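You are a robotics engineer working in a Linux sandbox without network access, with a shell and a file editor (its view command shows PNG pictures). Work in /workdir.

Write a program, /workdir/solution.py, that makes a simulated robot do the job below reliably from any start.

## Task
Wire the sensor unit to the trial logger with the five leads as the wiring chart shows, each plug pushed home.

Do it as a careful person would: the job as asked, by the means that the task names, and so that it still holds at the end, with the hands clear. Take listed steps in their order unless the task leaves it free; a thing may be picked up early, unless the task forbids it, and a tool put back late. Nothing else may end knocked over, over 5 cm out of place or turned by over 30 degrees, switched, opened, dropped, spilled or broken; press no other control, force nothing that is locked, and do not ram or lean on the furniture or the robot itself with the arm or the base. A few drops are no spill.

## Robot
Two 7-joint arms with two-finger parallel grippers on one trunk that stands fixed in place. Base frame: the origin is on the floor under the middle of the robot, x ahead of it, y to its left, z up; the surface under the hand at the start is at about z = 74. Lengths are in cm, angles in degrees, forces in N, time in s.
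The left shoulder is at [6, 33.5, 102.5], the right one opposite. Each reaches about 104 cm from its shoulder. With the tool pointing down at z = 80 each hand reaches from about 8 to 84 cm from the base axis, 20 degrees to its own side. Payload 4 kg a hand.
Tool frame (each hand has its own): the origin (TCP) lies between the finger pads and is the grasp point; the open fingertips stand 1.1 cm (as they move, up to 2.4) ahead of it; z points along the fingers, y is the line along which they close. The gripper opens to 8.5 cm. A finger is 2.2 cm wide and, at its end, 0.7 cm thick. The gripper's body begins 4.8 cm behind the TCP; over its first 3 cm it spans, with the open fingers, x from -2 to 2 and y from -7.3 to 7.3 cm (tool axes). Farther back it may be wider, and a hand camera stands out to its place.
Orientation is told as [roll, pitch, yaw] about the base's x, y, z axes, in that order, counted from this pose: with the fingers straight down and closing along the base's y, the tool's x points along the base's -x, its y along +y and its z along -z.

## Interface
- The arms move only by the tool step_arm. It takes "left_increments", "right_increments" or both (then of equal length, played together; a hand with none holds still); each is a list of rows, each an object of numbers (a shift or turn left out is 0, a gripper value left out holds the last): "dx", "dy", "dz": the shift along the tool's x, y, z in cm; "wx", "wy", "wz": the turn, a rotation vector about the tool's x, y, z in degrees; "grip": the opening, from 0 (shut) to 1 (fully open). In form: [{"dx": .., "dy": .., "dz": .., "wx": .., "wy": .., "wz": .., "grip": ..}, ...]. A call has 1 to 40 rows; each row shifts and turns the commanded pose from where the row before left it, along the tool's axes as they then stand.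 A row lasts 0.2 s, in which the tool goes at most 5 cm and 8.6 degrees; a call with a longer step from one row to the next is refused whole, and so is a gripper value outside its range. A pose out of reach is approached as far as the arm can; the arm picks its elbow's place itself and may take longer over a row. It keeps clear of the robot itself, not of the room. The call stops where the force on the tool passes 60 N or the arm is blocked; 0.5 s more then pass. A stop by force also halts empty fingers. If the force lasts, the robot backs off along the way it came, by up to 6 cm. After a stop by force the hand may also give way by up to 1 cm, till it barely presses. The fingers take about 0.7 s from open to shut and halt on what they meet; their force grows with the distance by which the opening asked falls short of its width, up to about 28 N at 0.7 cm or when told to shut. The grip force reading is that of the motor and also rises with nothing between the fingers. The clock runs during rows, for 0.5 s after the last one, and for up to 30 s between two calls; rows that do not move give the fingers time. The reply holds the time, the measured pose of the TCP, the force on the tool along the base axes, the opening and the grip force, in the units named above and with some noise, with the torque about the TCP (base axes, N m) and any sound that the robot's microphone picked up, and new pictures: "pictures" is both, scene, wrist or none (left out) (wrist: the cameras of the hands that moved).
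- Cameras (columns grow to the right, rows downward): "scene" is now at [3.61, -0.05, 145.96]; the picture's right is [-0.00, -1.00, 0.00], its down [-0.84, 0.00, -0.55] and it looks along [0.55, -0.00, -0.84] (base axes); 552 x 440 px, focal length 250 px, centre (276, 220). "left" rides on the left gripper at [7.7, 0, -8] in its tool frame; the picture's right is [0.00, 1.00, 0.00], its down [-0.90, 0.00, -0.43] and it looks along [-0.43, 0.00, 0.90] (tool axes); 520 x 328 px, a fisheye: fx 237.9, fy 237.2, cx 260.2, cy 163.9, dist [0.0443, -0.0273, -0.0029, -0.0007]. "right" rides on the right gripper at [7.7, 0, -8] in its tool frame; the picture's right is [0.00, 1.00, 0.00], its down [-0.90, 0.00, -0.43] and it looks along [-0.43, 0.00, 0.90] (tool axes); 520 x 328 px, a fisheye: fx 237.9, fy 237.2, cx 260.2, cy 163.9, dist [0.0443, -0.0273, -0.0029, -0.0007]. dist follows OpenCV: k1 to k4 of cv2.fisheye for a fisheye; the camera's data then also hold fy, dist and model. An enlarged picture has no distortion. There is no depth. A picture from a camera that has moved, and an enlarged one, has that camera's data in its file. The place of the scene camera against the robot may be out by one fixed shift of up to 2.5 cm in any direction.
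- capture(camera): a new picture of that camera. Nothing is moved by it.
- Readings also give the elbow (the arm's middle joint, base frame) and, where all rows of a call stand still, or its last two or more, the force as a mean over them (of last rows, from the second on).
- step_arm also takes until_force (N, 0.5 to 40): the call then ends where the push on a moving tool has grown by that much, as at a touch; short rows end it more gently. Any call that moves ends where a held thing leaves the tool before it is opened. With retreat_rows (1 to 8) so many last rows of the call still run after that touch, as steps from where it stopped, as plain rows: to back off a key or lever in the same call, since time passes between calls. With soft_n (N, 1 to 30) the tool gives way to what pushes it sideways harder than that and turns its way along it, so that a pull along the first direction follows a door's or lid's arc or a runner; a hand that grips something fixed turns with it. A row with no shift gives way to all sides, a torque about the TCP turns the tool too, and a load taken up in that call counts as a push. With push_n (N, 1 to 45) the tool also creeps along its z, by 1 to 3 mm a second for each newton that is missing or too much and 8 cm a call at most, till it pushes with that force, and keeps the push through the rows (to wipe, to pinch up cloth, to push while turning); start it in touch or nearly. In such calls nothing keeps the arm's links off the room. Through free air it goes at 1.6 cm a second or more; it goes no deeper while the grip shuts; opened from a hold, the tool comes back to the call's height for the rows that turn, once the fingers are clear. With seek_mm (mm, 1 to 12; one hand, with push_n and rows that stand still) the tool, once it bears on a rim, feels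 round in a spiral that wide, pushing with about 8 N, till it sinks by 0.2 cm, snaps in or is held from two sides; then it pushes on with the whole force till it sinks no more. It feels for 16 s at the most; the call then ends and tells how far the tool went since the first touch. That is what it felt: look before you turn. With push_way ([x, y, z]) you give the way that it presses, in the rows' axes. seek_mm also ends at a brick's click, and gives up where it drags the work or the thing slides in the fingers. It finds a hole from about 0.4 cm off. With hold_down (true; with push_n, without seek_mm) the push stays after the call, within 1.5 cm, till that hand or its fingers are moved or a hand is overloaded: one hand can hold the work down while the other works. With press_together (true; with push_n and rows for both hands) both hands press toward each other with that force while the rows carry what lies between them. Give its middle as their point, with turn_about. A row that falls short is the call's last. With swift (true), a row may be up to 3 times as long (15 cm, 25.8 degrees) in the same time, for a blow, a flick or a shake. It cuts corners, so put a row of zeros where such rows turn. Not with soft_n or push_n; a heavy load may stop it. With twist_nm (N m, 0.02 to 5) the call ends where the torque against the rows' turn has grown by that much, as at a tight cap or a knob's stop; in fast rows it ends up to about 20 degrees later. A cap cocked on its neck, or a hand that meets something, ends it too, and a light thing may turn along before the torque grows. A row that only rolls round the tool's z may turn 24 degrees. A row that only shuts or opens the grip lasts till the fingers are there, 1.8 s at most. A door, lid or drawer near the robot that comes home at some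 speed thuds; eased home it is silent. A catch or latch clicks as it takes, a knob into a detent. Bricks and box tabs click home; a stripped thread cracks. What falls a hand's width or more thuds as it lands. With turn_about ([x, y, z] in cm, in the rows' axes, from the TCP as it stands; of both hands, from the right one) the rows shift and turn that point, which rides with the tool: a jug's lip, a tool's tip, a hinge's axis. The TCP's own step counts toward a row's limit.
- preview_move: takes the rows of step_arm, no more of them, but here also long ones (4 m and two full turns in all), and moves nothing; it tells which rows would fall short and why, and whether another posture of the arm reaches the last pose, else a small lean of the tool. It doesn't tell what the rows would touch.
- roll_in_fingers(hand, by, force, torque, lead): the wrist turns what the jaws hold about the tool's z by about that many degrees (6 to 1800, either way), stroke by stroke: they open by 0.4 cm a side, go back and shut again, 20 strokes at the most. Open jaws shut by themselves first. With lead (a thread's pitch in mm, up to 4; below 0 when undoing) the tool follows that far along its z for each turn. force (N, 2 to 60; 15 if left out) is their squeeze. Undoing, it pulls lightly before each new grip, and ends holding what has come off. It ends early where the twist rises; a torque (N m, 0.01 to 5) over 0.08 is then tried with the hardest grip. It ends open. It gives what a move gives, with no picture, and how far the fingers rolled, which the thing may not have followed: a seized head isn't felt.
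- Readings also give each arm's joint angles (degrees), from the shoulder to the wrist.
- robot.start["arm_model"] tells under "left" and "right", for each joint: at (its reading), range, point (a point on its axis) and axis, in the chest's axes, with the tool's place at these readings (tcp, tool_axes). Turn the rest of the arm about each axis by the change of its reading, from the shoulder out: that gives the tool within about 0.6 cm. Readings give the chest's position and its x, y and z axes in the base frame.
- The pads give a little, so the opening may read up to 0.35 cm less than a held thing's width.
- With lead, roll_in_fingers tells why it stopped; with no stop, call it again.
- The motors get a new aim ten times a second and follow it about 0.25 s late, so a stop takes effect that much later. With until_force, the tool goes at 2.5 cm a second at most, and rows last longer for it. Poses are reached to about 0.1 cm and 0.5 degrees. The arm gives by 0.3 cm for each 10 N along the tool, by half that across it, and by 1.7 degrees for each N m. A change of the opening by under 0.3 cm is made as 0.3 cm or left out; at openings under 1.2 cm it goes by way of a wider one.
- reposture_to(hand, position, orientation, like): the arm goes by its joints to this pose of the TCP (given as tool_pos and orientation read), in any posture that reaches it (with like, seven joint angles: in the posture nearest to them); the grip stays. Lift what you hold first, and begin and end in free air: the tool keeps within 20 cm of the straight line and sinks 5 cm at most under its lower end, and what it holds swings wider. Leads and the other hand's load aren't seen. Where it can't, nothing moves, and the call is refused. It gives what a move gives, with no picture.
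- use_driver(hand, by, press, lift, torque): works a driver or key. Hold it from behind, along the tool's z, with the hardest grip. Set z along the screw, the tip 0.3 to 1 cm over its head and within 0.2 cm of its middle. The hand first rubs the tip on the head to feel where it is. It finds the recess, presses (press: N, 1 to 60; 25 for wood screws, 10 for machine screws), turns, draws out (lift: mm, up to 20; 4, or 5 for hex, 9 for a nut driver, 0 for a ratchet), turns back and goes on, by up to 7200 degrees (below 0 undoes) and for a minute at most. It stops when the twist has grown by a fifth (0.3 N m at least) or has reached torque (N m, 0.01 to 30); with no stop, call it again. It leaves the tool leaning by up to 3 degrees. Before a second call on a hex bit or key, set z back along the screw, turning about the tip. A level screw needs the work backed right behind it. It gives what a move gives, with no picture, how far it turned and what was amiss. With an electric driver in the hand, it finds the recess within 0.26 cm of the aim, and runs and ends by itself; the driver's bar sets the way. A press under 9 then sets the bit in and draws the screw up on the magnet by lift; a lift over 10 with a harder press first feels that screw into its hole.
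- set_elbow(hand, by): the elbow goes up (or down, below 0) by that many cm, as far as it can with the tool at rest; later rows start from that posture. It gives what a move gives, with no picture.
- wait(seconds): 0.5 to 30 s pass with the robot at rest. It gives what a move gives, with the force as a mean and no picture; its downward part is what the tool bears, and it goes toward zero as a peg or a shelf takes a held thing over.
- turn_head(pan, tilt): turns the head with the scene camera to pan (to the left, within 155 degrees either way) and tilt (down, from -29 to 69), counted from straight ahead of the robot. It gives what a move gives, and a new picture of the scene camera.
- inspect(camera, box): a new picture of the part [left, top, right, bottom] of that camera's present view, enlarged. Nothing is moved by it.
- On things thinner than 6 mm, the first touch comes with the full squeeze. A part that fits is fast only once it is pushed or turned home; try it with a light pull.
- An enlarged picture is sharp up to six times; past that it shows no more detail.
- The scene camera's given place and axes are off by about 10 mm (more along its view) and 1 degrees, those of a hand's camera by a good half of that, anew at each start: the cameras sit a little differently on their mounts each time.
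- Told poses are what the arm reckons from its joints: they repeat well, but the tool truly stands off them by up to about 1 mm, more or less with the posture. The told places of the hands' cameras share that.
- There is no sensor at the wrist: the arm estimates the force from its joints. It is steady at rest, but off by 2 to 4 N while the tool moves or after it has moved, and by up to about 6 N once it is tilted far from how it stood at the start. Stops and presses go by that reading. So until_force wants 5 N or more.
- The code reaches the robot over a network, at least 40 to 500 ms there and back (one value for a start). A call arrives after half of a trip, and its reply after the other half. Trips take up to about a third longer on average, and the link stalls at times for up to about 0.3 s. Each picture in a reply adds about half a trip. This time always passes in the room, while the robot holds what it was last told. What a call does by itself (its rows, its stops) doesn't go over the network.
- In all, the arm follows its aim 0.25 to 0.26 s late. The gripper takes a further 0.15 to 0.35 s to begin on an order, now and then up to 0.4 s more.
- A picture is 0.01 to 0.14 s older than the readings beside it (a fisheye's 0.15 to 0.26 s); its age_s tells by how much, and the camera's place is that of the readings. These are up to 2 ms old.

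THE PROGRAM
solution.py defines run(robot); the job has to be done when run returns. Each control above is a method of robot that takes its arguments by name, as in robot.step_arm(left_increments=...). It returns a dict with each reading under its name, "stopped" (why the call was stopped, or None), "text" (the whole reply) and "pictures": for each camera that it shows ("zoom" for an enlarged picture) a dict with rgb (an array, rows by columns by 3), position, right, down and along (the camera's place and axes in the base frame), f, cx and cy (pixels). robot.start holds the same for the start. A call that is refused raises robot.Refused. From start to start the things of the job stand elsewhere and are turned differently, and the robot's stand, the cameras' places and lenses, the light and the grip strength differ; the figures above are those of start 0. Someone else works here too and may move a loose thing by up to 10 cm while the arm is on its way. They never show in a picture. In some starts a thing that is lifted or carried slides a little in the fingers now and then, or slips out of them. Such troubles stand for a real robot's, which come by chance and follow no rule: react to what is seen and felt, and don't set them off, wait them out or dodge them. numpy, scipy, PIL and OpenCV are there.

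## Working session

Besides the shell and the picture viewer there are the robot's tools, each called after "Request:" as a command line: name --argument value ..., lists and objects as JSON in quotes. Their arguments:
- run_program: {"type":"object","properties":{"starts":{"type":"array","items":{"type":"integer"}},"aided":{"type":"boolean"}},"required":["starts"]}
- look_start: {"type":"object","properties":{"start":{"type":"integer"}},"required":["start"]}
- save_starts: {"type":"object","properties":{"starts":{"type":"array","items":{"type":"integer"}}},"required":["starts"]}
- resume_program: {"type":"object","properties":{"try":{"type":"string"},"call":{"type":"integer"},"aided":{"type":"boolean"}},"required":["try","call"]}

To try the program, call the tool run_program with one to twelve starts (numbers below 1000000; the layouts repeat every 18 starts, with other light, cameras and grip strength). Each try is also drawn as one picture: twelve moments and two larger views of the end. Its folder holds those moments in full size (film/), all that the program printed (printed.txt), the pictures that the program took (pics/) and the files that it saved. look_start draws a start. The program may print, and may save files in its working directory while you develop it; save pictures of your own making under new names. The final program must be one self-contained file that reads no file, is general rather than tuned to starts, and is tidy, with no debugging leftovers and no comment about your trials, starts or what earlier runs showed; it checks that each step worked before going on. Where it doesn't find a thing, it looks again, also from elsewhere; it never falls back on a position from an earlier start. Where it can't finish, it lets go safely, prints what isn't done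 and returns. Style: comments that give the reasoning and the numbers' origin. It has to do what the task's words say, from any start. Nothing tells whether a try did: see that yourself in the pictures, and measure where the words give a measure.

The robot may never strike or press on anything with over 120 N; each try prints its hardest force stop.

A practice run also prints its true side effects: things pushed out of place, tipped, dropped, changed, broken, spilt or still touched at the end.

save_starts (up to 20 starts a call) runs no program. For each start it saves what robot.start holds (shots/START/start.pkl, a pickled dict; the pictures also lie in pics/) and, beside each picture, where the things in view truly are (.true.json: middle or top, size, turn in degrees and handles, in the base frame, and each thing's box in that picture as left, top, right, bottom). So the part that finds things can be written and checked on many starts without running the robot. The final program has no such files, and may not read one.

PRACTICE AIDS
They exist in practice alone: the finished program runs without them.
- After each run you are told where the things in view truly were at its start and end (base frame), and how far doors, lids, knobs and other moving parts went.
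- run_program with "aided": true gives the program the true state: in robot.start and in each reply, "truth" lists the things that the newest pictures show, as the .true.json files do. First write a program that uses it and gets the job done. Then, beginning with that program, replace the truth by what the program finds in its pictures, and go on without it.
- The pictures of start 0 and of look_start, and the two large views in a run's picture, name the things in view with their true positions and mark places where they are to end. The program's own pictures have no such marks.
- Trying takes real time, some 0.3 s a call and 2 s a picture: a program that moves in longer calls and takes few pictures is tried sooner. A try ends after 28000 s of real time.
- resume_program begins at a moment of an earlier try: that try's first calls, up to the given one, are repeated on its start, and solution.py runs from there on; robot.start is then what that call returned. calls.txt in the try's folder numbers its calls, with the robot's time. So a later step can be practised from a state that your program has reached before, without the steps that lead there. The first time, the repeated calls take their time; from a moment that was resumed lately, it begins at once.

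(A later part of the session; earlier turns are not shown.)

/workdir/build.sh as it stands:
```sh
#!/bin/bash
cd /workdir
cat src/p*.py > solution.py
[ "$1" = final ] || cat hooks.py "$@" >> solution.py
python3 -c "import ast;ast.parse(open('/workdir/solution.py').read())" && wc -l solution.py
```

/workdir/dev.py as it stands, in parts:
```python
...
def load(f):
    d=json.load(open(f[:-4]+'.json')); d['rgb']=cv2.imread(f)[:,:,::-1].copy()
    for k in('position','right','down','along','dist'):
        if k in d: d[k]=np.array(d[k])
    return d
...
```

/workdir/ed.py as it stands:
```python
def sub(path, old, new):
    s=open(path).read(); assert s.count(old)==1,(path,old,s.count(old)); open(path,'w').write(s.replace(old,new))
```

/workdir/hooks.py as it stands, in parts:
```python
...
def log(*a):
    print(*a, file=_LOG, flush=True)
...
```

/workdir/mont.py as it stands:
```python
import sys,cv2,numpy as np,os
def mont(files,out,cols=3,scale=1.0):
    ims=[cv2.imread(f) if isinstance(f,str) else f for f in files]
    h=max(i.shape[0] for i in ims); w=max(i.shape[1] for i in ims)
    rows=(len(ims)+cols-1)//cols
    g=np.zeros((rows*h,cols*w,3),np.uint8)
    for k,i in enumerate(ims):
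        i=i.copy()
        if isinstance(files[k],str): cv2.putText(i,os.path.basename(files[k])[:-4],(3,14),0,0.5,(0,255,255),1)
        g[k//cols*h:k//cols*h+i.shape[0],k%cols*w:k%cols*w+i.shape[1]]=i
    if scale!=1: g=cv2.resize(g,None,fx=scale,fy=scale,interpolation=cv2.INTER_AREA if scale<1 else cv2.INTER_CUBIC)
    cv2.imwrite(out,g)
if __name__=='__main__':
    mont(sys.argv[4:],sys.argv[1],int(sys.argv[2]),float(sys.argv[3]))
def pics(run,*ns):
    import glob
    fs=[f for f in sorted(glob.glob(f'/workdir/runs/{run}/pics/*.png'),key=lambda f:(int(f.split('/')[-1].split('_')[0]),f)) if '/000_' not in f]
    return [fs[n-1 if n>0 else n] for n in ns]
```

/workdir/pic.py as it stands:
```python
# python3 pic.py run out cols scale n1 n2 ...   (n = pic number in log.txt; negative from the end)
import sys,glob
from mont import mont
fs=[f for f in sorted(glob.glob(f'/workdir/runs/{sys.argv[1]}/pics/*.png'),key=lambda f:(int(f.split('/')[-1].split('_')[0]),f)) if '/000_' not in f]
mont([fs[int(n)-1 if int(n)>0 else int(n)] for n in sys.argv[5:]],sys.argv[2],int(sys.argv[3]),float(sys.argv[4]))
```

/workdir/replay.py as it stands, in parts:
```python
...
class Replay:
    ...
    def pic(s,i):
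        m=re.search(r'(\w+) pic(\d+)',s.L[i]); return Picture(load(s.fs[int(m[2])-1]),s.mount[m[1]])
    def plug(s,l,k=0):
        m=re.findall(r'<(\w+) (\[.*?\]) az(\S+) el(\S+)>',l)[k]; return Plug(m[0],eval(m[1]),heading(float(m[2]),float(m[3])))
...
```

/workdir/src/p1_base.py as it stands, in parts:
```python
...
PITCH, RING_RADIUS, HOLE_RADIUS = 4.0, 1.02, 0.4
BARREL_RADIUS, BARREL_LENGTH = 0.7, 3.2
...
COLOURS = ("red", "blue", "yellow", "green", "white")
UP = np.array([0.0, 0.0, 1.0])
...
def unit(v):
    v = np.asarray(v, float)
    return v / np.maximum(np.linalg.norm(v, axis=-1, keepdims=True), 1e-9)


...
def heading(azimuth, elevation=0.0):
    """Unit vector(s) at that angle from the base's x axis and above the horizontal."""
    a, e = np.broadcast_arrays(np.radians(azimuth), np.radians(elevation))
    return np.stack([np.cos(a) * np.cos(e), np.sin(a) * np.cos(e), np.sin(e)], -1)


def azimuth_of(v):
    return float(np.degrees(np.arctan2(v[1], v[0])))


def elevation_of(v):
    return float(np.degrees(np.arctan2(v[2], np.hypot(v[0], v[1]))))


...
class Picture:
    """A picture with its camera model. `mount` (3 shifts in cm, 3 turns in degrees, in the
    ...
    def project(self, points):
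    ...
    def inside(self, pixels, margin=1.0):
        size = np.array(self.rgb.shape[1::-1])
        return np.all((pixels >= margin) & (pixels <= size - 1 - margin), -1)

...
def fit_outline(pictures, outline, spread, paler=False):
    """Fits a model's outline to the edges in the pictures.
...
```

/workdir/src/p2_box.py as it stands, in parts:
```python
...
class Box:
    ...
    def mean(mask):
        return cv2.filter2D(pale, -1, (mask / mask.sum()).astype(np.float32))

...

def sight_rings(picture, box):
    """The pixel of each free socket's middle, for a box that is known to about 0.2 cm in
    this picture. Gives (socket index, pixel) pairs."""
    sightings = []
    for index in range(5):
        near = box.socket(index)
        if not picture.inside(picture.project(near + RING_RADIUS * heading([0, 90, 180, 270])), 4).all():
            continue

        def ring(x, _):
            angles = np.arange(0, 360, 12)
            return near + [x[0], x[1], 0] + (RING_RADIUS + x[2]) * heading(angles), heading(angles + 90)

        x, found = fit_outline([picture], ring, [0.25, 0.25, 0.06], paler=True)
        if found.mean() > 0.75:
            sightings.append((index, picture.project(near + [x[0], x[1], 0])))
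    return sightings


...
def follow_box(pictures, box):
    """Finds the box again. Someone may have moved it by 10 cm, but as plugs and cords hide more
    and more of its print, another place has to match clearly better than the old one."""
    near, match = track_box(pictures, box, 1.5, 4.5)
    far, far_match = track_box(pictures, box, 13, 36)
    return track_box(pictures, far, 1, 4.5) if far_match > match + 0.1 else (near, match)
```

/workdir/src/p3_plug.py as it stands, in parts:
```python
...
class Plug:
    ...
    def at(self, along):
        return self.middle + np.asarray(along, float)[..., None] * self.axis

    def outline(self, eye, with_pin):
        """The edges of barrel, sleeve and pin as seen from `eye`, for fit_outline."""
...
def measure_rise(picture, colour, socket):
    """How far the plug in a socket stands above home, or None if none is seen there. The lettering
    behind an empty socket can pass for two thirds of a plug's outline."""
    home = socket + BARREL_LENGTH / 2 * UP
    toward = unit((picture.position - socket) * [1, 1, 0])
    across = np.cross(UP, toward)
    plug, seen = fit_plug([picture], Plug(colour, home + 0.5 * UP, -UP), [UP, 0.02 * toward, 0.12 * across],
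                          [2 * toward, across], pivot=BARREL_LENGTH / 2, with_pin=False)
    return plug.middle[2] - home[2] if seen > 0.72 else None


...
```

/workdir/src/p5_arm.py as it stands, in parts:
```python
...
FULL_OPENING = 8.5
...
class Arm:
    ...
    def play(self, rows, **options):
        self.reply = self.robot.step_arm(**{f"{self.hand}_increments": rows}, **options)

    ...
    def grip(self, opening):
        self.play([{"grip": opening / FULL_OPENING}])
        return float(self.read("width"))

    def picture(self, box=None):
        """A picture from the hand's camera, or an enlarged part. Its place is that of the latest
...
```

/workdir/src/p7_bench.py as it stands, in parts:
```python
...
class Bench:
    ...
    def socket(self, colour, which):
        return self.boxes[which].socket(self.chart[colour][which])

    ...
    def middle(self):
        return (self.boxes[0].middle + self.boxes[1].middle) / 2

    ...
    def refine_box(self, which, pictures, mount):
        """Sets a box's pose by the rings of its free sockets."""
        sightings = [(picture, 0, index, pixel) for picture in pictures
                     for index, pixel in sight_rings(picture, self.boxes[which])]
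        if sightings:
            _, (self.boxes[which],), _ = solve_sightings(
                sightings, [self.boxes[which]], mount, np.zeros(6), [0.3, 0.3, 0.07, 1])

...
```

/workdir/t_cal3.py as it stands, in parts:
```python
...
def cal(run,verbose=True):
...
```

```bash
cd /workdir && ls runs/038_start78389/pics | grep png | sort -n | awk '{printf "%d:%s ", NR-3, $1}' | head -c 2500; echo; sed -n '/>> plug_in/,$p' runs/039_start78389/log.txt | grep -E "plug_in|measure_rise|>> take|solve_sigh" | cut -c1-200 | head -50
```

```text
-2:000_left.png -1:000_right.png 0:000_scene.png 1:014_scene.png 2:015_zoom.png 3:016_zoom.png 4:022_left.png 5:026_left.png 6:030_left.png 7:034_left.png 8:041_right.png 9:045_right.png 10:049_right.png 11:053_right.png 12:057_zoom.png 13:058_zoom.png 14:059_zoom.png 15:060_zoom.png 16:061_zoom.png 17:062_zoom.png 18:063_zoom.png 19:068_left.png 20:076_zoom.png 21:082_left.png 22:085_zoom.png 23:096_zoom.png 24:101_zoom.png 25:102_zoom.png 26:103_zoom.png 27:108_right.png 28:120_zoom.png 29:121_zoom.png 30:122_zoom.png 31:127_right.png 32:134_zoom.png 33:140_right.png 34:144_zoom.png 35:153_zoom.png 36:157_zoom.png 37:158_zoom.png 38:159_zoom.png 39:164_right.png 40:171_zoom.png 41:177_right.png 42:180_zoom.png 43:190_zoom.png 44:193_zoom.png 45:194_zoom.png 46:195_zoom.png 47:202_right.png 48:210_zoom.png 49:215_right.png 50:219_zoom.png 51:228_zoom.png 52:235_zoom.png 53:236_zoom.png 54:237_zoom.png 55:242_left.png 56:249_zoom.png 57:254_left.png 58:258_zoom.png 59:266_zoom.png 60:269_zoom.png 61:270_zoom.png 62:271_zoom.png 63:278_left.png 64:286_zoom.png 65:291_left.png 66:294_zoom.png 67:303_zoom.png 68:309_zoom.png 69:310_zoom.png 70:311_zoom.png 71:318_right.png 72:325_zoom.png 73:330_right.png 74:334_zoom.png 75:343_zoom.png 76:348_zoom.png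 77:350_zoom.png 78:351_zoom.png 79:355_right.png 80:362_zoom.png 81:367_right.png 82:371_zoom.png 83:379_zoom.png 84:382_zoom.png 85:383_zoom.png 86:384_zoom.png 87:389_right.png 88:399_zoom.png 89:400_zoom.png 90:401_zoom.png 91:406_left.png 92:416_zoom.png 93:417_zoom.png 94:418_zoom.png 95:422_right.png 96:430_zoom.png 97:435_right.png 98:438_zoom.png 99:447_zoom.png 100:451_zoom.png 101:452_zoom.png 102:453_zoom.png 103:459_right.png 104:466_zoom.png 105:471_right.png 106:474_zoom.png 107:484_zoom.png 108:489_zoom.png 109:490_zoom.png 110:491_zoom.png 111:492_zoom.png 112:493_zoom.png 113:497_right.png 114:501_zoom.png 115:510_zoom.png 116:523_zoom.png 117:537_zoom.png 118:550_zoom.png 119:563_zoom.png 120:567_zoom.png 121:568_zoom.png 122:569_zoom.png 123:570_zoom.png 124:571_zoom.png 125:575_right.png 126:578_zoom.png 127:587_zoom.png 128:601_zoom.png 129:614_zoom.png 130:627_zoom.png 131:641_zoom.png 132:644_zoom.png 133:645_zoom.png 134:646_zoom.png 135:647_zoom.png 136:648_zoom.png 137:652_right.png 138:655_zoom.png 139:664_zoom.png 140:678_zoom.png 141:691_zoom.png 142:704_zoom.png 143:718_zoom.png 144:721_zoom.png 145:722_zoom.png 146:723_zoom.png 147:724_zoom.png 148:725_zoom.png 149:729_right.png 1
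>> plug_in [<yellow [35.05, 17.28, 74.7] az90.0 el0.0> 0 [74.56 left <yellow [-0.16, 0.0, 2.62] az0.0 el50.0> [36,49,-31,93,-141,-97,7] [5,35,-46,95,-130,-54,-73]v [-178.96 7 20]]]
>> take [left [36,49,-31,93,-141,-97,7] <yellow [-0.16, 0.0, 2.62] az0.0 el50.0> <yellow [35.05, 17.28, 74.7] az90.0 el0.0>]
  = solve_sightings [[-0.17,-0.92,-0.84,0.59,-0.12,-0.82] [<box [62.92, 7.58, 78.85] -88.9>] 0.05]
  = solve_sightings [[-0.17,-0.92,-0.84,0.59,-0.12,-0.82] [<box [62.93, 7.58, 78.85] -88.8>] 0.14]
  = measure_rise -0.02
>> take [right [-23,26,-56,118,-152,-51,-4] <yellow [0.0, 0.0, 2.05] az0.0 el0.0> <yellow [38.0, -21.82, 74.7] az-135.0 el0.0>]
>> plug_in [<yellow [51.8, -22.12, 74.7] az-95.0 el0.0> 1 [87.49 right <yellow [-0.16, 0.0, 2.62] az0.0 el50.0> [36,54,-2,70,-144,-94,37] [-17,30,-47,104,-135,-44,-53]v [-179.96 7 20]]]
>> take [right [36,54,-2,70,-144,-94,37] <yellow [-0.16, 0.0, 2.62] az0.0 el50.0> <yellow [51.8, -22.12, 74.7] az-95.0 el0.0>]
  = solve_sightings [[-0.28,0.46,-0.34,0.03,-0.29,0.34] [<box [64.84, -17.76, 78.77] -90.0>] 0.09]
  = solve_sightings [[-0.28,0.46,-0.34,0.03,-0.29,0.34] [<box [64.91, -17.75, 78.85] -89.6>] 0.77]
  = measure_rise -0.04
>> plug_in [<white [39.17, -32.09, 74.7] az-90.0 el0.0> 1 [64.45 right <white [-0.16, 0.0, 2.62] az0.0 el50.0> [16,43,-34,109,-130,-88,11] [-16,36,-58,101,-125,-52,-64]v [-179.64 7 20]]]
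>> take [right [16,43,-34,109,-130,-88,11] <white [-0.16, 0.0, 2.62] az0.0 el50.0> <white [39.17, -32.09, 74.7] az-90.0 el0.0>]
  = solve_sightings [[-0.28,0.46,-0.34,0.03,-0.29,0.34] [<box [64.8, -17.75, 78.8] -89.9>] 0.15]
  = solve_sightings [[-0.28,0.46,-0.34,0.03,-0.29,0.34] [<box [64.92, -17.75, 78.82] -89.9>] 0.86]
  = measure_rise -0.02
>> plug_in [<white [41.8, 10.46, 74.7] az135.0 el0.0> 0 [95.27 right <white [-0.16, 0.0, 2.62] az0.0 el50.0> [9,59,-34,71,-21,70,113]v [13,41,-48,87,53,60,105]v [-178.79 7 20]]]
>> take [right [9,59,-34,71,-21,70,113]v <white [-0.16, 0.0, 2.62] az0.0 el50.0> <white [41.8, 10.46, 74.7] az135.0 el0.0>]
  = solve_sightings [[-0.28,0.46,-0.34,0.03,-0.29,0.34] [<box [62.83, 7.47, 78.78] -89.2>] 0.16]
  = solve_sightings [[-0.28,0.46,-0.34,0.03,-0.29,0.34] [<box [62.9, 7.5, 78.78] -88.7>] 0.45]
  = measure_rise -0.01
>> plug_in [<red [46.79, 21.8, 74.7] az85.0 el0.0> 0 [75.24 left <red [-0.16, 0.0, 2.62] az0.0 el50.0> [31,49,-21,87,-133,-92,25] [-6,30,-45,103,-133,-47,-64]v [-178.73 7 20]]]
>> take [left [31,49,-21,87,-133,-92,25] <red [-0.16, 0.0, 2.62] az0.0 el50.0> <red [46.79, 21.8, 74.7] az85.0 el0.0>]
  = solve_sightings [[-0.17,-0.92,-0.84,0.59,-0.12,-0.82] [<box [63.01, 7.55, 78.8] -88.9>] 0.10]
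  = solve_sightings [[-0.17,-0.92,-0.84,0.59,-0.12,-0.82] [<box [62.97, 7.58, 78.86] -89.0>] 0.15]
  = measure_rise -0.03
>> take [right [-15,38,-56,101,-144,-61,5] <red [0.0, 0.0, 2.05] az0.0 el0.0> <red [46.32, -17.64, 74.7] az-120.0 el0.0>]
>> plug_in [<red [42.52, -11.71, 74.7] az-125.0 el0.0> 1 [96.20 left <red [-0.16, 0.0, 2.62] az0.0 el50.0> [9,55,-31,79,-29,60,113]v [30,57,-52,57,61,77,104]v [-179.90 7 20]]]
>> take [left [9,55,-31,79,-29,60,113]v <red [-0.16, 0.0, 2.62] az0.0 el50.0> <red [42.52, -11.71, 74.7] az-125.0 el0.0>]
  = solve_sightings [[-0.17,-0.92,-0.84,0.59,-0.12,-0.82] [<box [65.0, -17.58, 78.83] -89.6>] 0.11]
  = solve_sightings [[-0.17,-0.92,-0.84,0.59,-0.12,-0.82] [<box [64.99, -17.57, 78.87] -89.7>] 0.19]
  = measure_rise 0.03
>> take [right [-43,43,-65,101,-137,-65,54] <green [0.0, 0.0, 2.05] az0.0 el0.0> <green [48.98, -35.6, 74.7] az-90.0 el0.0>]
>> plug_in [<green [47.78, 13.05, 74.7] az95.0 el0.0> 0 [102.63 right <green [-0.16, 0.0, 2.62] az0.0 el50.0> [16,44,-13,97,-66,41,123]v [16,46,-52,81,58,66,102]v [-178.97 7 20]]]
>> take [right [16,44,-13,97,-66,41,123]v <green [-0.16, 0.0, 2.62] az0.0 el50.0> <green [47.78, 13.05, 74.7] az95.0 el0.0>]
  = solve_sightings [[-0.28,0.46,-0.34,0.03,-0.29,0.34] [<box [62.8, 7.44, 78.8] -89.0>] 0.26]
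  = solve_sightings [[-0.28,0.46,-0.34,0.03,-0.29,0.34] [<box [62.89, 7.48, 78.79] -88.8>] 0.44]
  = measure_rise -0.00
>> plug_in [<green [47.14, -26.39, 74.7] az-125.0 el0.0> 1 [114.80 right <green [-0.16, 0.0, 2.62] az0.0 el50.0> [24,57,-5,64,-155,-105,23] [-27,32,-55,105,-131,-45,-51]v [-179.68 7 20]]]
>> take [right [24,57,-5,64,-155,-105,23] <green [-0.16, 0.0, 2.62] az0.0 el50.0> <green [47.14, -26.39, 74.7] az-125.0 el0.0>]
  = solve_sightings [[-0.28,0.46,-0.34,0.03,-0.29,0.34] [<box [64.8, -17.76, 78.79] -90.1>] 0.27]
  = solve_sightings [[-0.28,0.46,-0.34,0.03,-0.29,0.34] [<box [64.89, -17.74, 78.8] -89.4>] 0.65]
  = measure_rise -0.02
>> take [right [-27,46,-54,87,-141,-68,61] <blue [-1.3, 0.0, 2.05] az0.0 el0.0> <blue [56.14, -29.48, 74.7] az-85.0 el0.0>]
>> take [left [-15,45,-54,88,-142,-67,39] <blue [-1.3, 0.0, 2.05] az0.0 el0.0> <blue [53.94, 18.8, 74.7] az95.0 el0.0>]
>> plug_in [<blue [46.39, -27.53, 74.7] az-105.0 el0.0> 1 [72.90 right <blue [-0.16, 0.0, 2.62] az0.0 el50.0> [31,50,-2,81,-148,-91,30] [-3,39,-55,95,-124,-57,-71]v [-179.35 7 20]]]
>> take [right [31,50,-2,81,-148,-91,30] <blue [-0.16, 0.0, 2.62] az0.0 el50.0> <blue [46.39, -27.53, 74.7] az-105.0 el0.0>]
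  = solve_sightings [[-0.28,0.46,-0.34,0.03,-0.29,0.34] [<box [64.82, -17.73, 78.78] -89.9>] 0.10]
  = solve_sightings [[-0.28,0.46,-0.34,0.03,-0.29,0.34] [<box [64.88, -17.74, 78.81] -90.6>] 0.45]
  = measure_rise 0.01
```

```bash
cd /workdir && python3 pic.py 038_start78389 v/a.png 3 0.9 111 112 113 114 115 116 119 125 126
```

```text
(no output)
```

View /workdir/v/a.png

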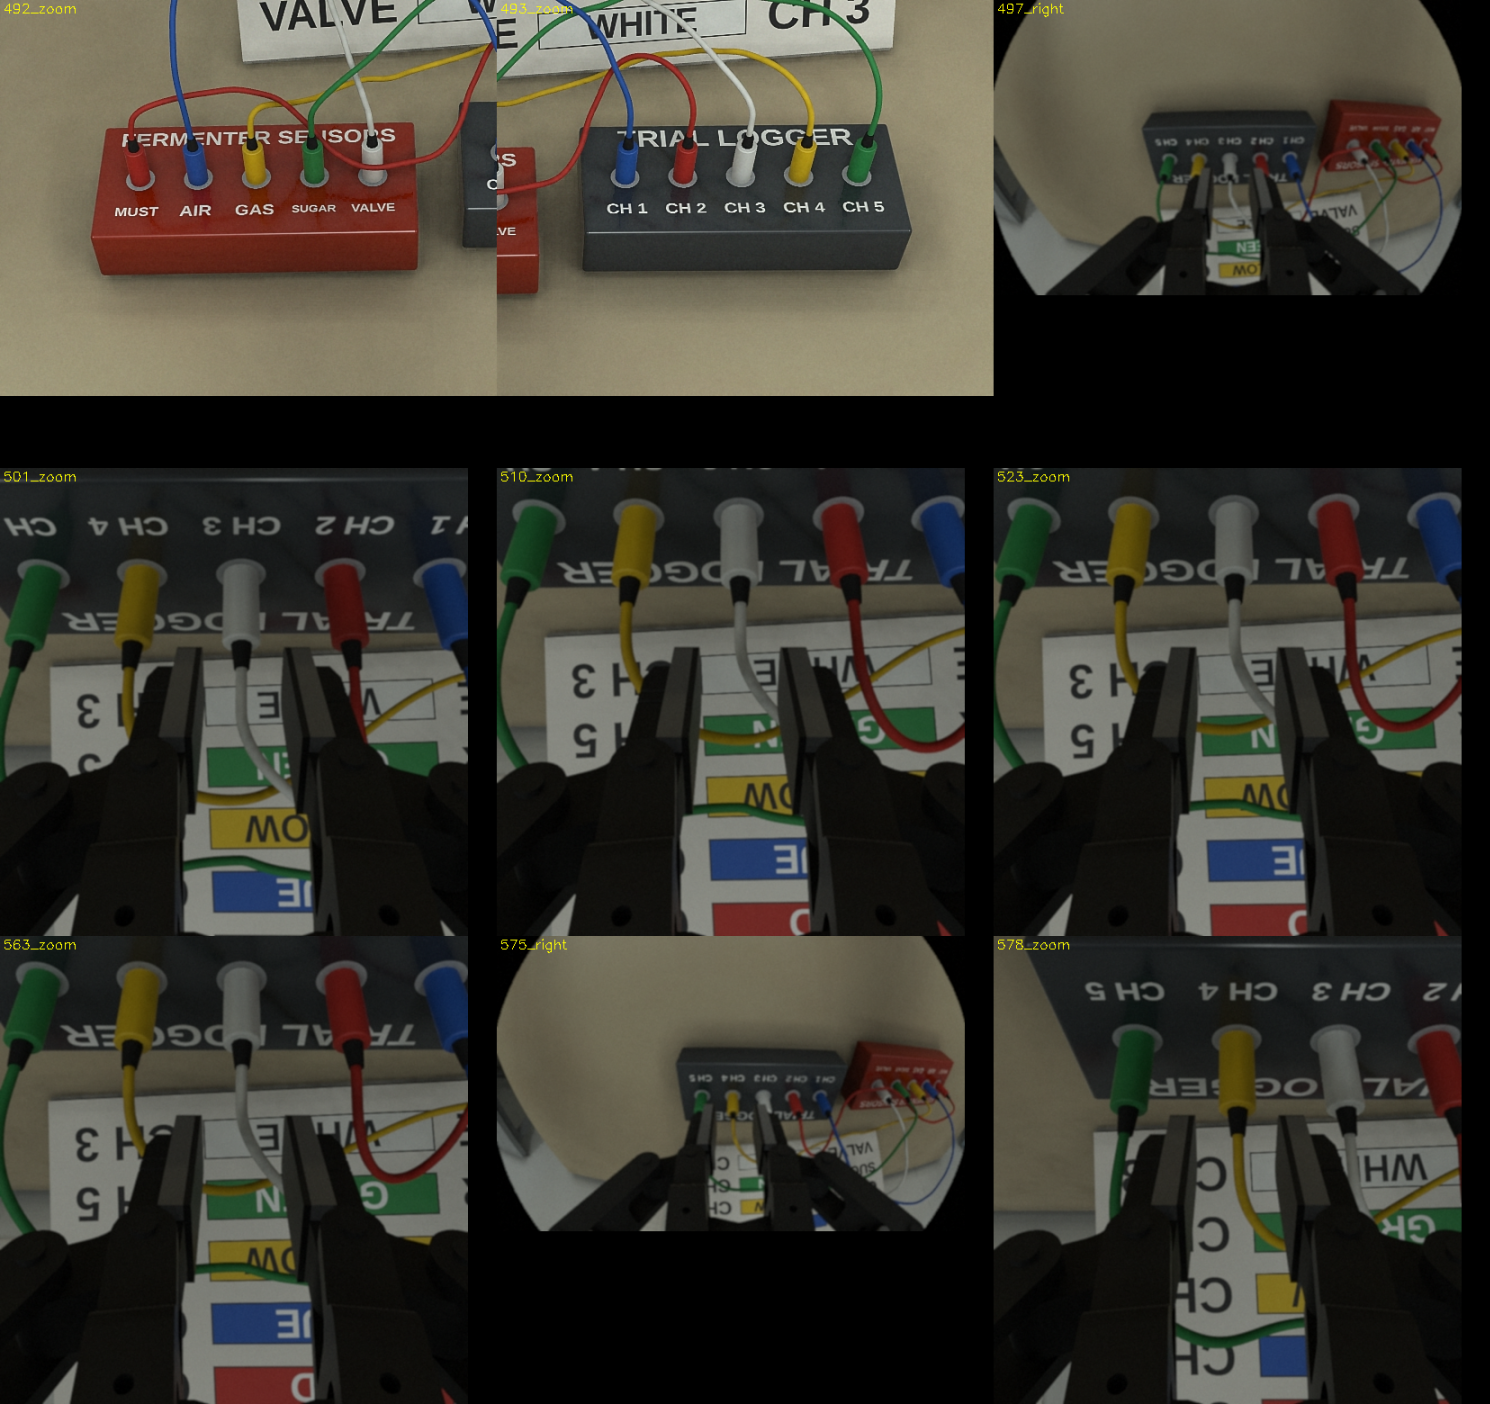

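```bash
cd /workdir && cat rises.py; echo ------; cat rises2.py; echo -----; cat dev.py; ls runs | cut -c1-3 | uniq -c | tail -16
```

```text
import glob,re,json,numpy as np
out=[]
for r in sorted(glob.glob('runs/02[3-9]_start*')+glob.glob('runs/03*_start*')):
    try: L=open(r+'/log.txt').read().split('\n')
    except: continue
    for i,l in enumerate(L):
        if l.startswith('>> push'):
            nxt=[x for x in L[i:i+5] if ' step t' in x]
            if not nxt: continue
            F=json.loads(re.search(r' F(\[.*?\])',nxt[0]).group(1))
            rise=next((x.split()[-1] for x in L[i:i+22] if 'measure_rise' in x),'None')
            fit=next((x for x in L[i:i+22] if 'fit_plug' in x),'')
            lean=float(re.search(r' o(.*?),',nxt[0]).group(1))
            if 'snap' in nxt[0] and rise!='None': out.append((float(rise),F[2],r[5:],i,fit.split()[2][1:],lean))
print(len(out)); R=np.array([o[0] for o in out])
print(np.histogram(R,np.arange(-.3,.6,.03)).__getitem__(0), R.mean(), R.std())
for o in sorted(out)[-25:]: print(o)
for o in sorted(out)[:5]: print(o)
print('force'); 
for o in sorted(out,key=lambda o:o[1])[-15:]: print(o)
for c in 'red blue yellow green white'.split():
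    x=np.array([o[0] for o in out if o[4]==c]); print(c,len(x),np.median(x),x.std())
------
import glob,re,json,numpy as np
out=[];rev=[];head=[]
for r in sorted(glob.glob('runs/02[3-9]_start*')+glob.glob('runs/03*_start*')):
    try: L=open(r+'/log.txt').read().split('\n')
    except: continue
    for i,l in enumerate(L):
        if l.startswith('>> push'):
            nxt=[x for x in L[i:i+9] if ' step t' in x]
            if len(nxt)<2: continue
            F=[json.loads(re.search(r' F(\[.*?\])',x).group(1))[2] for x in nxt[:4]]
            rise=next((x.split()[-1] for x in L[i:i+22] if 'measure_rise' in x),'None')
            out.append((min(F[1:]),F,rise,r[5:]))
        if l.startswith('>> revisit'):
            rise=next((x.split()[-1] for x in L[i:i+22] if 'measure_rise' in x),'None')
            rev.append((L[i-1].split()[-1],rise,l[11:],r[5:]))
for o in sorted(out)[:12]: print(o)
print(len(rev))
for o in rev: print(o)
-----
import json,glob,cv2,numpy as np,os,pickle
def load(f):
    d=json.load(open(f[:-4]+'.json')); d['rgb']=cv2.imread(f)[:,:,::-1].copy()
    for k in('position','right','down','along','dist'):
        if k in d: d[k]=np.array(d[k])
    return d
def src():
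    return ''.join(open(f).read() for f in sorted(glob.glob('/workdir/src/p*.py')))
     12 023
     12 024
     12 025
      6 026
      1 027
      6 028
      8 029
     12 030
     12 031
     12 032
      8 034
      1 035
      1 036
     12 037
     12 038
      2 039
```

```bash
cd /workdir && cat > t_rev.py <<'EOF'
from t_cal3 import *
run='038_start78389'
fs,out=cal(run,False)
R=Replay('039_start78389')
mr=out['right'][0]; print(mr,R.mount)
box=out['right'][1]
box.print=R.boxes[1].print
P=lambda n,m:Picture(load(fs[n-1]),m)
for n in (111,112,123,124):
    k=(n+1)%2
    p=P(n,R.mount['scene'])
    b=R.boxes[k]
    print(n,[ (c,None if (r:=measure_rise(p,c,b.socket(i))) is None else round(r,2)) for c,i in zip(COLOURS,((0,1,2,3,4),(1,0,3,4,2))[k])])
p=P(113,mr)
seen,match=follow_box([p],box); print(seen.middle.round(2),seen.yaw,match,box.middle.round(2),box.yaw,sight_rings(p,seen))
for n in range(114,120):
    p=P(n,mr); print(n,measure_rise(p,'white',seen.socket(2)),measure_rise(p,'white',box.socket(2)))
EOF
python3 t_rev.py
```

```text
[-0.26533948  0.50094079 -0.33814057 -0.0691948  -0.17263974  0.15452709] {'left': array([-0.17, -0.92, -0.84,  0.59, -0.12, -0.82]), 'right': array([-0.28,  0.46, -0.34,  0.03, -0.29,  0.34]), 'scene': array([ 0.96,  0.22, -1.61,  0.37,  1.88, -0.42])}
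111 [('red', np.float64(-0.07)), ('blue', np.float64(-0.07)), ('yellow', np.float64(-0.07)), ('green', np.float64(-0.11)), ('white', np.float64(-0.11))]
112 [('red', np.float64(0.06)), ('blue', np.float64(0.06)), ('yellow', np.float64(0.08)), ('green', np.float64(0.04)), ('white', np.float64(-0.36))]
123 [('red', np.float64(-0.08)), ('blue', np.float64(-0.07)), ('yellow', np.float64(-0.07)), ('green', np.float64(-0.12)), ('white', np.float64(-0.1))]
124 [('red', np.float64(0.1)), ('blue', np.float64(0.07)), ('yellow', np.float64(0.12)), ('green', np.float64(0.05)), ('white', np.float64(0.1))]
[ 64.66 -17.83  78.83] -90.16139926982514 0.48761576414108276 [ 64.93 -17.72  78.83] -90.17160844465188 [(0, array([328.52859451, 175.00308702])), (1, array([295.86818055, 175.70848542])), (2, array([262.07856785, 176.51354361])), (3, array([228.13827813, 176.72240359])), (4, array([195.37441322, 176.96436483]))]
114 0.16546009627813874 -0.03184789699777468
115 0.29788244158430643 0.02048383067879911
116 0.3268253416976137 0.04113259894293719
117 0.3162942095897705 0.032168939441731936
118 0.2945058714434907 0.01183779807260521
119 0.2964332974761419 0.021930665582985398
```

```bash
cd /workdir && grep -n -B7 -A2 "measure_rise" runs/039_start78389/log.txt | cut -c1-170 | sed -n '1,12p;100,150p'
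```

```text
113-   #70 step t168.4 l [61.18,7.59,81.99] o-41.0,1.2 F[-0.7,1.4,7.9] w1.37/25.5 q[23,45,-19,109,-74,-36,-131] 
114-   #71 step t170.8 l [61.18,7.59,81.99] o-41.1,1.2 F[-1.6,0.4,-1.1] w2.16/0.0 q[23,45,-19,109,-74,-36,-131] 
115-   #72 step t172.5 l [57.67,7.47,85.09] o-40.1,0.7 F[0.1,0.2,-2.5] w2.16/0.1 q[25,39,-20,112,-82,-37,-126] 
116-  = push True
117->> see_home [left yellow 0 -178.96 True]
118-   #74 inspect left pic23
119-  = fit_plug [<yellow [62.99, 7.58, 80.43] az-177.8 el-88.6> 0.98]
120:  = measure_rise -0.02
121->> leave_socket [left <yellow [-0.16, 0.01, 2.62] az-0.7 el50.1> 0 [-178.96 7 20]]
122-   #75 step t176.1 l [54.12,7.49,93.33] o-19.8,0.9 F[0.3,0.8,-1.3] w2.16/0.1 q[4,36,-48,95,-129,-54,-73] 
--
211-   #120 step t270.5 r [63.16,-21.63,81.28] o-41.9,-0.5 F[5.8,-2.2,5.5] w1.4/25.4 q[-1,45,-26,119,-48,-35,-139] 
836-   #462 step t931.5 r [60.75,11.44,81.15] o-49.4,1.5 F[4.9,5.7,7.1] w1.4/25.8 q[34,63,-37,86,-75,-63,-123] 
837-   #463 step t933.3 r [60.74,11.43,81.12] o-49.4,1.6 F[0.7,1.7,3.4] w2.27/0.1 q[34,63,-37,86,-75,-63,-123] 
838-   #464 step t935.0 r [56.74,11.17,84.09] o-48.9,1.6 F[2.5,0.5,1.8] w2.27/0.1 q[36,58,-39,91,-78,-65,-125] 
839-  = push True
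840->> see_home [right blue 0 -178.82 True]
841-   #466 inspect right pic115
842-  = fit_plug [<blue [62.85, 11.41, 80.38] az-176.1 el-87.3> 1.00]
843:  = measure_rise 0.00
844->> leave_socket [right <blue [-0.06, -0.03, 2.53] az2.1 el40.5> 0 [-178.82 7 20]]
845-   #467 step t938.5 r [53.68,11.1,93.06] o-29.3,1.1 F[0.6,1.7,0.0] w2.27/0.0 q[27,51,-54,77,-108,-70,-92] 
--
851-   #471 inspect scene pic117
852-   #472 inspect scene pic118
853-  = follow_box [<box [62.93, 7.5, 78.77] -89.0> 0.70]
854-  = follow_box [<box [64.97, -17.65, 78.81] -90.3> 0.58]
855->> recheck []
856-   #473 inspect scene pic119
857-  = fit_plug [<yellow [62.78, 7.5, 80.58] az-1.7 el-88.8> 0.98]
858:  = measure_rise 0.21
859-  = fit_plug [<white [62.95, -0.48, 80.52] az-34.7 el-88.8> 0.93]
860:  = measure_rise 0.15
861-  = fit_plug [<red [62.62, 15.47, 80.6] az-7.7 el-89.0> 0.98]
862:  = measure_rise 0.23
863->> revisit [red 0]
864->> reach_socket [red 0]
--
871-  = refine_box None
872-  = sight_box .
873-  = reach_socket [left <red [-0.37, 0.0, 2.51] az0.0 el60.0> [-178.89 7 20]]
874-   #478 step t966.3 l [58.8,15.52,86.78] o-29.8,1.2 F[-0.6,1.5,-0.5] w2.16/0.1 q[-13,50,-63,109,-90,-56,-96] 
875->> see_home [left red 0 -178.89 False]
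876-   #480 inspect left pic121
877-  = fit_plug [<red [62.89, 15.6, 80.41] az-149.7 el-89.2> 1.00]
878:  = measure_rise 0.01
879->> leave_socket [left <red [-0.37, 0.0, 2.51] az0.0 el60.0> 0 [-178.89 7 20]]
880-   #481 step t969.8 l [54.29,15.4,93.34] o-10.3,1.0 F[-0.6,1.5,-1.3] w2.16/0.0 q[-17,49,-75,92,-122,-73,-68] 
--
886-   #484 inspect scene pic123
887-   #485 inspect scene pic124
888-  = follow_box [<box [62.91, 7.5, 78.81] -88.9> 0.70]
889-  = follow_box [<box [64.98, -17.64, 78.81] -90.3> 0.60]
890->> recheck []
891-   #486 inspect scene pic125
892-  = fit_plug [<yellow [62.99, 7.54, 80.33] az-0.0 el-89.0> 0.93]
893:  = measure_rise -0.08
894-  = fit_plug [<white [63.14, -0.47, 80.28] az-23.0 el-89.2> 0.93]
895:  = measure_rise -0.12
896-  = fit_plug [<red [62.86, 15.53, 80.33] az-3.8 el-89.3> 0.97]
897:  = measure_rise -0.08
898-  = fit_plug [<green [63.06, 3.52, 80.26] az7.4 el-89.0> 1.00]
899:  = measure_rise -0.15
```

```bash
cd /workdir && cat > mkrise.py <<'EOF'
from replay import *
import pickle
D=[]
for r in sorted(glob.glob('runs/0[23]*_start*')):
    run=r[5:]
    if int(run[:3])<23 or not os.path.exists(r+'/log.txt'): continue
    try: R=Replay(run)
    except Exception as e: print('skip',run,e); continue
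    L=R.L
    for i,l in enumerate(L):
        if l.startswith('  = measure_rise') and 'None' not in l and 'fit_plug' in L[i-1]:
            j=next(k for k in range(i,0,-1) if ' inspect ' in L[k])
            m=re.search(r'(\w+) pic(\d+)',L[j]); plug=R.plug(L[i-1]); rise=float(l.split()[-1])
            socket=np.r_[plug.at(1.6)[:2],plug.middle[2]-rise-1.6]
            prev=next(L[k] for k in range(i,0,-1) if L[k].startswith(('>> see_home','  = push','>> recheck','>> unplug','>> rake')))
            D.append(dict(run=run,line=i,cam=m[1],file=R.fs[int(m[2])-1],mount=R.mount[m[1]],colour=plug.colour,socket=socket,rise=rise,snapped='True' in prev))
print(len(D),Counter((d['cam']=='scene',d['snapped']) for d in D))
pickle.dump(D,open('v/rises.pkl','wb'))
EOF
python3 mkrise.py; nproc
```

```text
skip 027_start4 
2367 Counter({(True, False): 1244, (False, True): 1012, (False, False): 111})
2
```

```bash
cd /workdir && cat > t_rise.py <<'EOF'
from replay import *
import pickle,sys
from multiprocessing import Pool
D=[d for d in pickle.load(open('v/rises.pkl','rb')) if int(d['run'][:3])>=int(sys.argv[1])]
def fit_ring(picture, near, angles, spread=0.25):
    def ring(x, _):
        return near + [x[0], x[1], 0] + (RING_RADIUS + x[2]) * heading(angles), heading(angles + 90)
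    x, found = fit_outline([picture], ring, [spread, spread, 0.06], paler=True)
    return near + [x[0], x[1], 0], found.mean(), x[2]
def one(d):
    p=Picture(load(d['file']),d['mount']); s=d['socket']
    toward=unit((p.position-s)*[1,1,0])
    c,share,dr=fit_ring(p,s,azimuth_of(toward)+np.arange(-110,111,10))
    r=measure_rise(p,d['colour'],c)
    return dict(d,share=share,dr=dr,off=(c-s)@toward,new=np.nan if r is None else r,elev=elevation_of(p.position-s))
if __name__=='__main__':
    cv2.setNumThreads(1)
    with Pool(2) as P: out=P.map(one,D,8)
    pickle.dump(out,open('v/rises_out.pkl','wb'))
EOF
cat > t_rise2.py <<'EOF'
import pickle,numpy as np
out=pickle.load(open('v/rises_out.pkl','rb'))
for name,sel in (('hand snapped',lambda d:d['cam']!='scene' and d['snapped']),('hand other',lambda d:d['cam']!='scene' and not d['snapped']),('head',lambda d:d['cam']=='scene')):
    S=[d for d in out if sel(d)]
    g=lambda k:np.array([d[k] for d in S],float)
    print(name,len(S))
    for k in ('rise','new','share','dr','off','elev'): print('  ',k,np.nanpercentile(g(k),[0,1,5,25,50,75,95,99,100]).round(2),np.isnan(g(k)).sum())
    for c in 'red blue yellow green white'.split():
        x=np.array([d['new'] for d in S if d['colour']==c]); print('    ',c,len(x),np.nanpercentile(x,[0,5,50,95,100]).round(2))
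    for d in sorted(S,key=lambda d:-abs(np.nan_to_num(d['new'],nan=9)))[:14]: print('      ',d['run'],d['line'],d['file'][-12:],d['colour'],d['rise'],round(d['new'],2),round(d['share'],2),round(d['dr'],2),round(d['off'],2))
EOF
time OMP_NUM_THREADS=1 OPENBLAS_NUM_THREADS=1 python3 t_rise.py 31 && python3 t_rise2.py
```

```text
hand snapped 340
   rise [-0.11 -0.08 -0.06 -0.04 -0.02  0.    0.03  0.08  0.15] 0
   new [-0.09 -0.06 -0.03 -0.02 -0.01  0.    0.02  0.03  0.06] 0
   share [0.7  0.78 1.   1.   1.   1.   1.   1.   1.  ] 0
   dr [-0.04 -0.03 -0.03 -0.02 -0.02 -0.01 -0.01  0.    0.02] 0
   off [-0.33 -0.18 -0.06  0.    0.03  0.07  0.11  0.14  0.17] 0
   elev [ 9.57 14.43 16.93 23.57 25.18 26.47 33.75 36.05 37.04] 0
     red 68 [-0.05 -0.04 -0.01  0.01  0.02]
     blue 68 [-0.07 -0.03 -0.01  0.02  0.03]
     yellow 68 [-0.04 -0.03 -0.01  0.01  0.03]
     green 68 [-0.09 -0.03 -0.01  0.02  0.06]
     white 68 [-0.08 -0.03 -0.01  0.03  0.05]
       034_start54014 639 403_zoom.png green -0.08 -0.09 1.0 -0.04 0.17
       031_start16428 221 156_zoom.png white -0.1 -0.08 1.0 -0.03 0.14
       034_start52212 851 517_zoom.png blue -0.11 -0.07 1.0 -0.03 0.17
       031_start29700 858 519_zoom.png blue -0.07 -0.06 1.0 -0.03 0.09
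       034_start51311 504 328_zoom.png green 0.15 0.06 1.0 0.02 -0.33
       037_start68097 665 420_zoom.png green -0.07 -0.05 1.0 -0.02 0.05
       031_start16428 615 386_zoom.png green 0.09 0.05 1.0 0.0 -0.15
       037_start64293 222 167_zoom.png white 0.04 0.05 1.0 -0.01 -0.01
       031_start29700 551 341_zoom.png red -0.04 -0.05 1.0 -0.04 0.06
       031_start32408 401 265_zoom.png red -0.07 -0.04 1.0 -0.03 0.14
       037_start64293 734 460_zoom.png red -0.07 -0.04 1.0 -0.03 0.12
       031_start29700 350 225_zoom.png yellow -0.05 -0.04 1.0 -0.03 0.09
       034_start55816 518 330_zoom.png red -0.05 -0.04 1.0 -0.03 0.1
       031_start26111 318 216_zoom.png yellow -0.05 -0.04 1.0 -0.02 0.05
hand other 33
   rise [-0.08 -0.07 -0.04  0.01  0.02  0.05  0.2   0.32  0.35] 0
   new [-0.19 -0.14 -0.03 -0.01  0.01  0.02  0.16  0.32  0.36] 0
   share [0.52 0.58 0.75 0.91 1.   1.   1.   1.   1.  ] 0
   dr [-0.03 -0.03 -0.02 -0.02 -0.01 -0.01  0.01  0.03  0.04] 0
   off [-0.22 -0.2  -0.12 -0.08 -0.02  0.01  0.06  0.1   0.12] 0
   elev [24.32 24.7  25.67 27.31 28.2  34.26 40.33 44.8  44.88] 0
     red 5 [-0.    0.    0.03  0.06  0.06]
     blue 5 [-0.01 -0.    0.01  0.34  0.36]
     yellow 3 [-0.01 -0.01 -0.01  0.01  0.01]
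     green 3 [-0.01 -0.01 -0.01  0.08  0.09]
     white 17 [-0.19 -0.06  0.    0.04  0.1 ]
       034_start51311 765 485_zoom.png blue 0.35 0.36 0.91 -0.02 0.04
       031_start25210 707 443_zoom.png blue 0.25 0.25 1.0 -0.02 0.01
       031_start26111 794 497_zoom.png white -0.08 -0.19 0.7 -0.0 -0.22
       034_start51311 947 592_zoom.png white 0.15 0.1 0.78 0.0 -0.1
       034_start51311 517 339_zoom.png green 0.09 0.09 1.0 0.01 -0.08
       034_start51311 915 577_zoom.png red 0.12 0.06 1.0 -0.02 -0.05
       034_start51311 898 564_zoom.png red 0.17 0.05 1.0 -0.02 -0.1
       034_start51311 886 554_zoom.png red 0.1 0.03 1.0 -0.02 -0.07
       034_start51311 959 601_zoom.png white 0.05 0.03 0.78 -0.01 -0.03
       037_start57601 785 487_zoom.png white -0.0 -0.03 0.52 0.04 -0.11
       031_start27013 845 513_zoom.png white -0.04 -0.03 0.78 -0.01 0.01
       037_start63336 865 524_zoom.png white 0.02 0.02 1.0 -0.01 0.01
       039_start80501 856 529_zoom.png white 0.02 0.02 0.87 -0.01 0.01
       034_start54014 873 522_zoom.png green -0.05 -0.01 1.0 -0.02 0.06
head 472
   rise [-0.53 -0.41 -0.14 -0.02  0.05  0.11  0.22  0.29  1.28] 0
   new [-0.45 -0.4  -0.02  0.04  0.06  0.08  0.11  0.3   0.44] 0
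   share [0.61 0.78 0.87 1.   1.   1.   1.   1.   1.  ] 0
   dr [-0.15 -0.03 -0.02 -0.01 -0.01 -0.01 -0.01  0.    0.06] 0
   off [-0.19 -0.15 -0.11 -0.04  0.01  0.06  0.13  0.17  0.23] 0
   elev [43.43 43.72 44.82 46.96 49.   51.19 53.3  54.02 54.49] 0
     red 91 [0.04 0.04 0.07 0.1  0.27]
     blue 85 [-0.01  0.02  0.05  0.1   0.2 ]
     yellow 102 [0.02 0.04 0.07 0.11 0.24]
     green 87 [-0.43  0.01  0.05  0.08  0.08]
     white 107 [-0.45 -0.39  0.05  0.26  0.44]
       037_start62381 790 503_zoom.png white -0.53 -0.45 1.0 -0.01 0.06
       037_start62381 823 519_zoom.png white -0.46 -0.45 1.0 -0.01 0.01
       037_start57601 801 494_zoom.png white -0.08 0.44 0.61 -0.01 0.05
       037_start64293 904 559_zoom.png white -0.06 -0.44 1.0 -0.01 0.07
       037_start57601 768 478_zoom.png white 0.25 0.44 0.61 -0.01 0.13
       037_start60469 852 529_zoom.png green -0.18 -0.43 1.0 -0.01 0.17
       031_start32408 923 559_zoom.png white 0.08 -0.42 1.0 -0.02 0.04
       031_start26111 810 504_zoom.png white 0.53 0.39 0.91 -0.01 -0.11
       034_start54014 842 514_zoom.png white -0.39 -0.39 1.0 -0.01 0.0
       031_start30618 940 541_zoom.png white -0.44 -0.39 1.0 -0.01 0.04
       034_start54014 890 528_zoom.png white -0.39 -0.39 1.0 -0.01 -0.0
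       031_start12600 874 527_zoom.png white -0.41 -0.38 1.0 -0.01 0.01
       034_start56717 872 526_zoom.png white 0.01 -0.36 1.0 -0.01 0.03
       031_start26111 845 520_zoom.png white -0.42 0.36 0.91 -0.02 -0.01
real	0m40.001s
user	1m17.617s
sys	0m0.412s
```

```bash
cd /workdir && python3 - <<'EOF'
from ed import sub
sub('src/p2_box.py','''def sight_rings(picture, box):
    """The pixel of each free socket's middle, for a box that is known to about 0.2 cm in
    this picture. Gives (socket index, pixel) pairs."""
    sightings = []
    for index in range(5):
        near = box.socket(index)
        if not picture.inside(picture.project(near + RING_RADIUS * heading([0, 90, 180, 270])), 4).all():
            continue

        def ring(x, _):
            angles = np.arange(0, 360, 12)
            return near + [x[0], x[1], 0] + (RING_RADIUS + x[2]) * heading(angles), heading(angles + 90)

        x, found = fit_outline([picture], ring, [0.25, 0.25, 0.06], paler=True)
        if found.mean() > 0.75:
            sightings.append((index, picture.project(near + [x[0], x[1], 0])))
    return sightings
''','''def fit_ring(picture, near, angles):
    """The middle of a socket that is known to about 0.2 cm in this picture, from its ring's rim at
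    those angles. Also gives the share of the rim that was seen."""
    def ring(x, _):
        return near + [x[0], x[1], 0] + (RING_RADIUS + x[2]) * heading(angles), heading(angles + 90)

    x, found = fit_outline([picture], ring, [0.25, 0.25, 0.06], paler=True)
    return near + [x[0], x[1], 0], found.mean()


def sight_rings(picture, box):
    """The middles of the sockets whose rings show, as (socket index, pixel) pairs."""
    sightings = []
    for index in range(5):
        near = box.socket(index)
        if picture.inside(picture.project(near + RING_RADIUS * heading([0, 90, 180, 270])), 4).all():
            middle, seen = fit_ring(picture, near, np.arange(0, 360, 12))
            if seen > 0.75:
                sightings.append((index, picture.project(middle)))
    return sightings
''')
sub('src/p3_plug.py','''    """How far the plug in a socket stands above home, or None if none is seen there. The lettering
    behind an empty socket can pass for two thirds of a plug's outline."""
    home = socket + BARREL_LENGTH / 2 * UP
    toward = unit((picture.position - socket) * [1, 1, 0])
    across = np.cross(UP, toward)
''','''    """How far the plug in a socket stands above home, or None if none is seen there. Seen at a
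    slant, a plug that is farther off looks higher. So it is measured against the near side of its
    own ring, which cancels errors in the box's and the camera's places. The lettering behind an
    empty socket can pass for two thirds of a plug's outline."""
    toward = unit((picture.position - socket) * [1, 1, 0])
    across = np.cross(UP, toward)
    middle, seen = fit_ring(picture, socket, azimuth_of(toward) + np.arange(-110, 111, 10))
    home = (middle if seen > 0.6 else socket) + BARREL_LENGTH / 2 * UP
''')
sub('src/p7_bench.py','''"""Sets a box's pose by the rings of its free sockets."""''','''"""Sets a box's pose by the rings of its sockets."""''')
EOF
python3 t_rev.py; ls runs/038_start80501/pics | grep png | sort -n | tail -45 | tr '\n' ' '
```

```text
[-0.26533948  0.50094079 -0.33814057 -0.0691948  -0.17263974  0.15452709] {'left': array([-0.17, -0.92, -0.84,  0.59, -0.12, -0.82]), 'right': array([-0.28,  0.46, -0.34,  0.03, -0.29,  0.34]), 'scene': array([ 0.96,  0.22, -1.61,  0.37,  1.88, -0.42])}
111 [('red', np.float64(0.05)), ('blue', np.float64(0.05)), ('yellow', np.float64(0.07)), ('green', np.float64(0.03)), ('white', np.float64(0.05))]
112 [('red', np.float64(0.06)), ('blue', np.float64(0.05)), ('yellow', np.float64(0.07)), ('green', np.float64(0.04)), ('white', np.float64(-0.37))]
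123 [('red', np.float64(0.05)), ('blue', np.float64(0.06)), ('yellow', np.float64(0.07)), ('green', np.float64(0.03)), ('white', np.float64(0.05))]
124 [('red', np.float64(0.08)), ('blue', np.float64(0.06)), ('yellow', np.float64(0.09)), ('green', np.float64(0.04)), ('white', np.float64(0.08))]
[ 64.66 -17.83  78.83] -90.16139926982514 0.48761576414108276 [ 64.93 -17.72  78.83] -90.17160844465188 [(0, array([328.52859451, 175.00308702])), (1, array([295.86818055, 175.70848542])), (2, array([262.07856785, 176.51354361])), (3, array([228.13827813, 176.72240359])), (4, array([195.37441322, 176.96436483]))]
114 -0.00018973099841446128 -0.0016948712732585136
115 0.03794138854635776 0.036288347741717075
116 0.05152174909153473 0.04963469355810446
117 0.029153266757049323 0.02739174002383038
118 0.01903464199384075 0.017083252280812644
119 0.041510378007600934 0.03983218921793252
522_right.png 532_zoom.png 533_zoom.png 534_zoom.png 540_right.png 548_zoom.png 553_right.png 556_zoom.png 565_zoom.png 578_zoom.png 584_zoom.png 585_zoom.png 586_zoom.png 591_left.png 598_zoom.png 603_left.png 606_zoom.png 616_zoom.png 620_zoom.png 621_zoom.png 622_zoom.png 623_zoom.png 624_zoom.png 629_left.png 632_zoom.png 636_zoom.png 637_zoom.png 638_zoom.png 639_zoom.png 640_zoom.png 646_left.png 649_zoom.png 658_zoom.png 662_zoom.png 663_zoom.png 664_zoom.png 665_zoom.png 666_zoom.png 671_right.png 674_zoom.png 679_zoom.png 680_zoom.png 681_zoom.png 682_zoom.png 683_zoom.png 
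```

```bash
cd /workdir && python3 - <<'EOF'
from ed import sub
sub('src/p5_arm.py','''self.play([{"grip": opening / FULL_OPENING}])''','''self.play([{"grip": min(opening / FULL_OPENING, 1.0)}])''')
EOF
./build.sh final && awk 'length>120' solution.py | wc -l && python3 -m pyflakes solution.py 2>&1 | head; cp -r src keep/src_040 && cp solution.py keep/final_040.py; python3 -c "
print([18*(4700+61*k)+l for k,l in enumerate([0,2,4,6,8,10,12,14,15,16,17,1])])"
```

```text
1942 solution.py
0
python3.13: No module named pyflakes
[84600, 85700, 86800, 87900, 89000, 90100, 91200, 92300, 93399, 94498, 95597, 96679]
```

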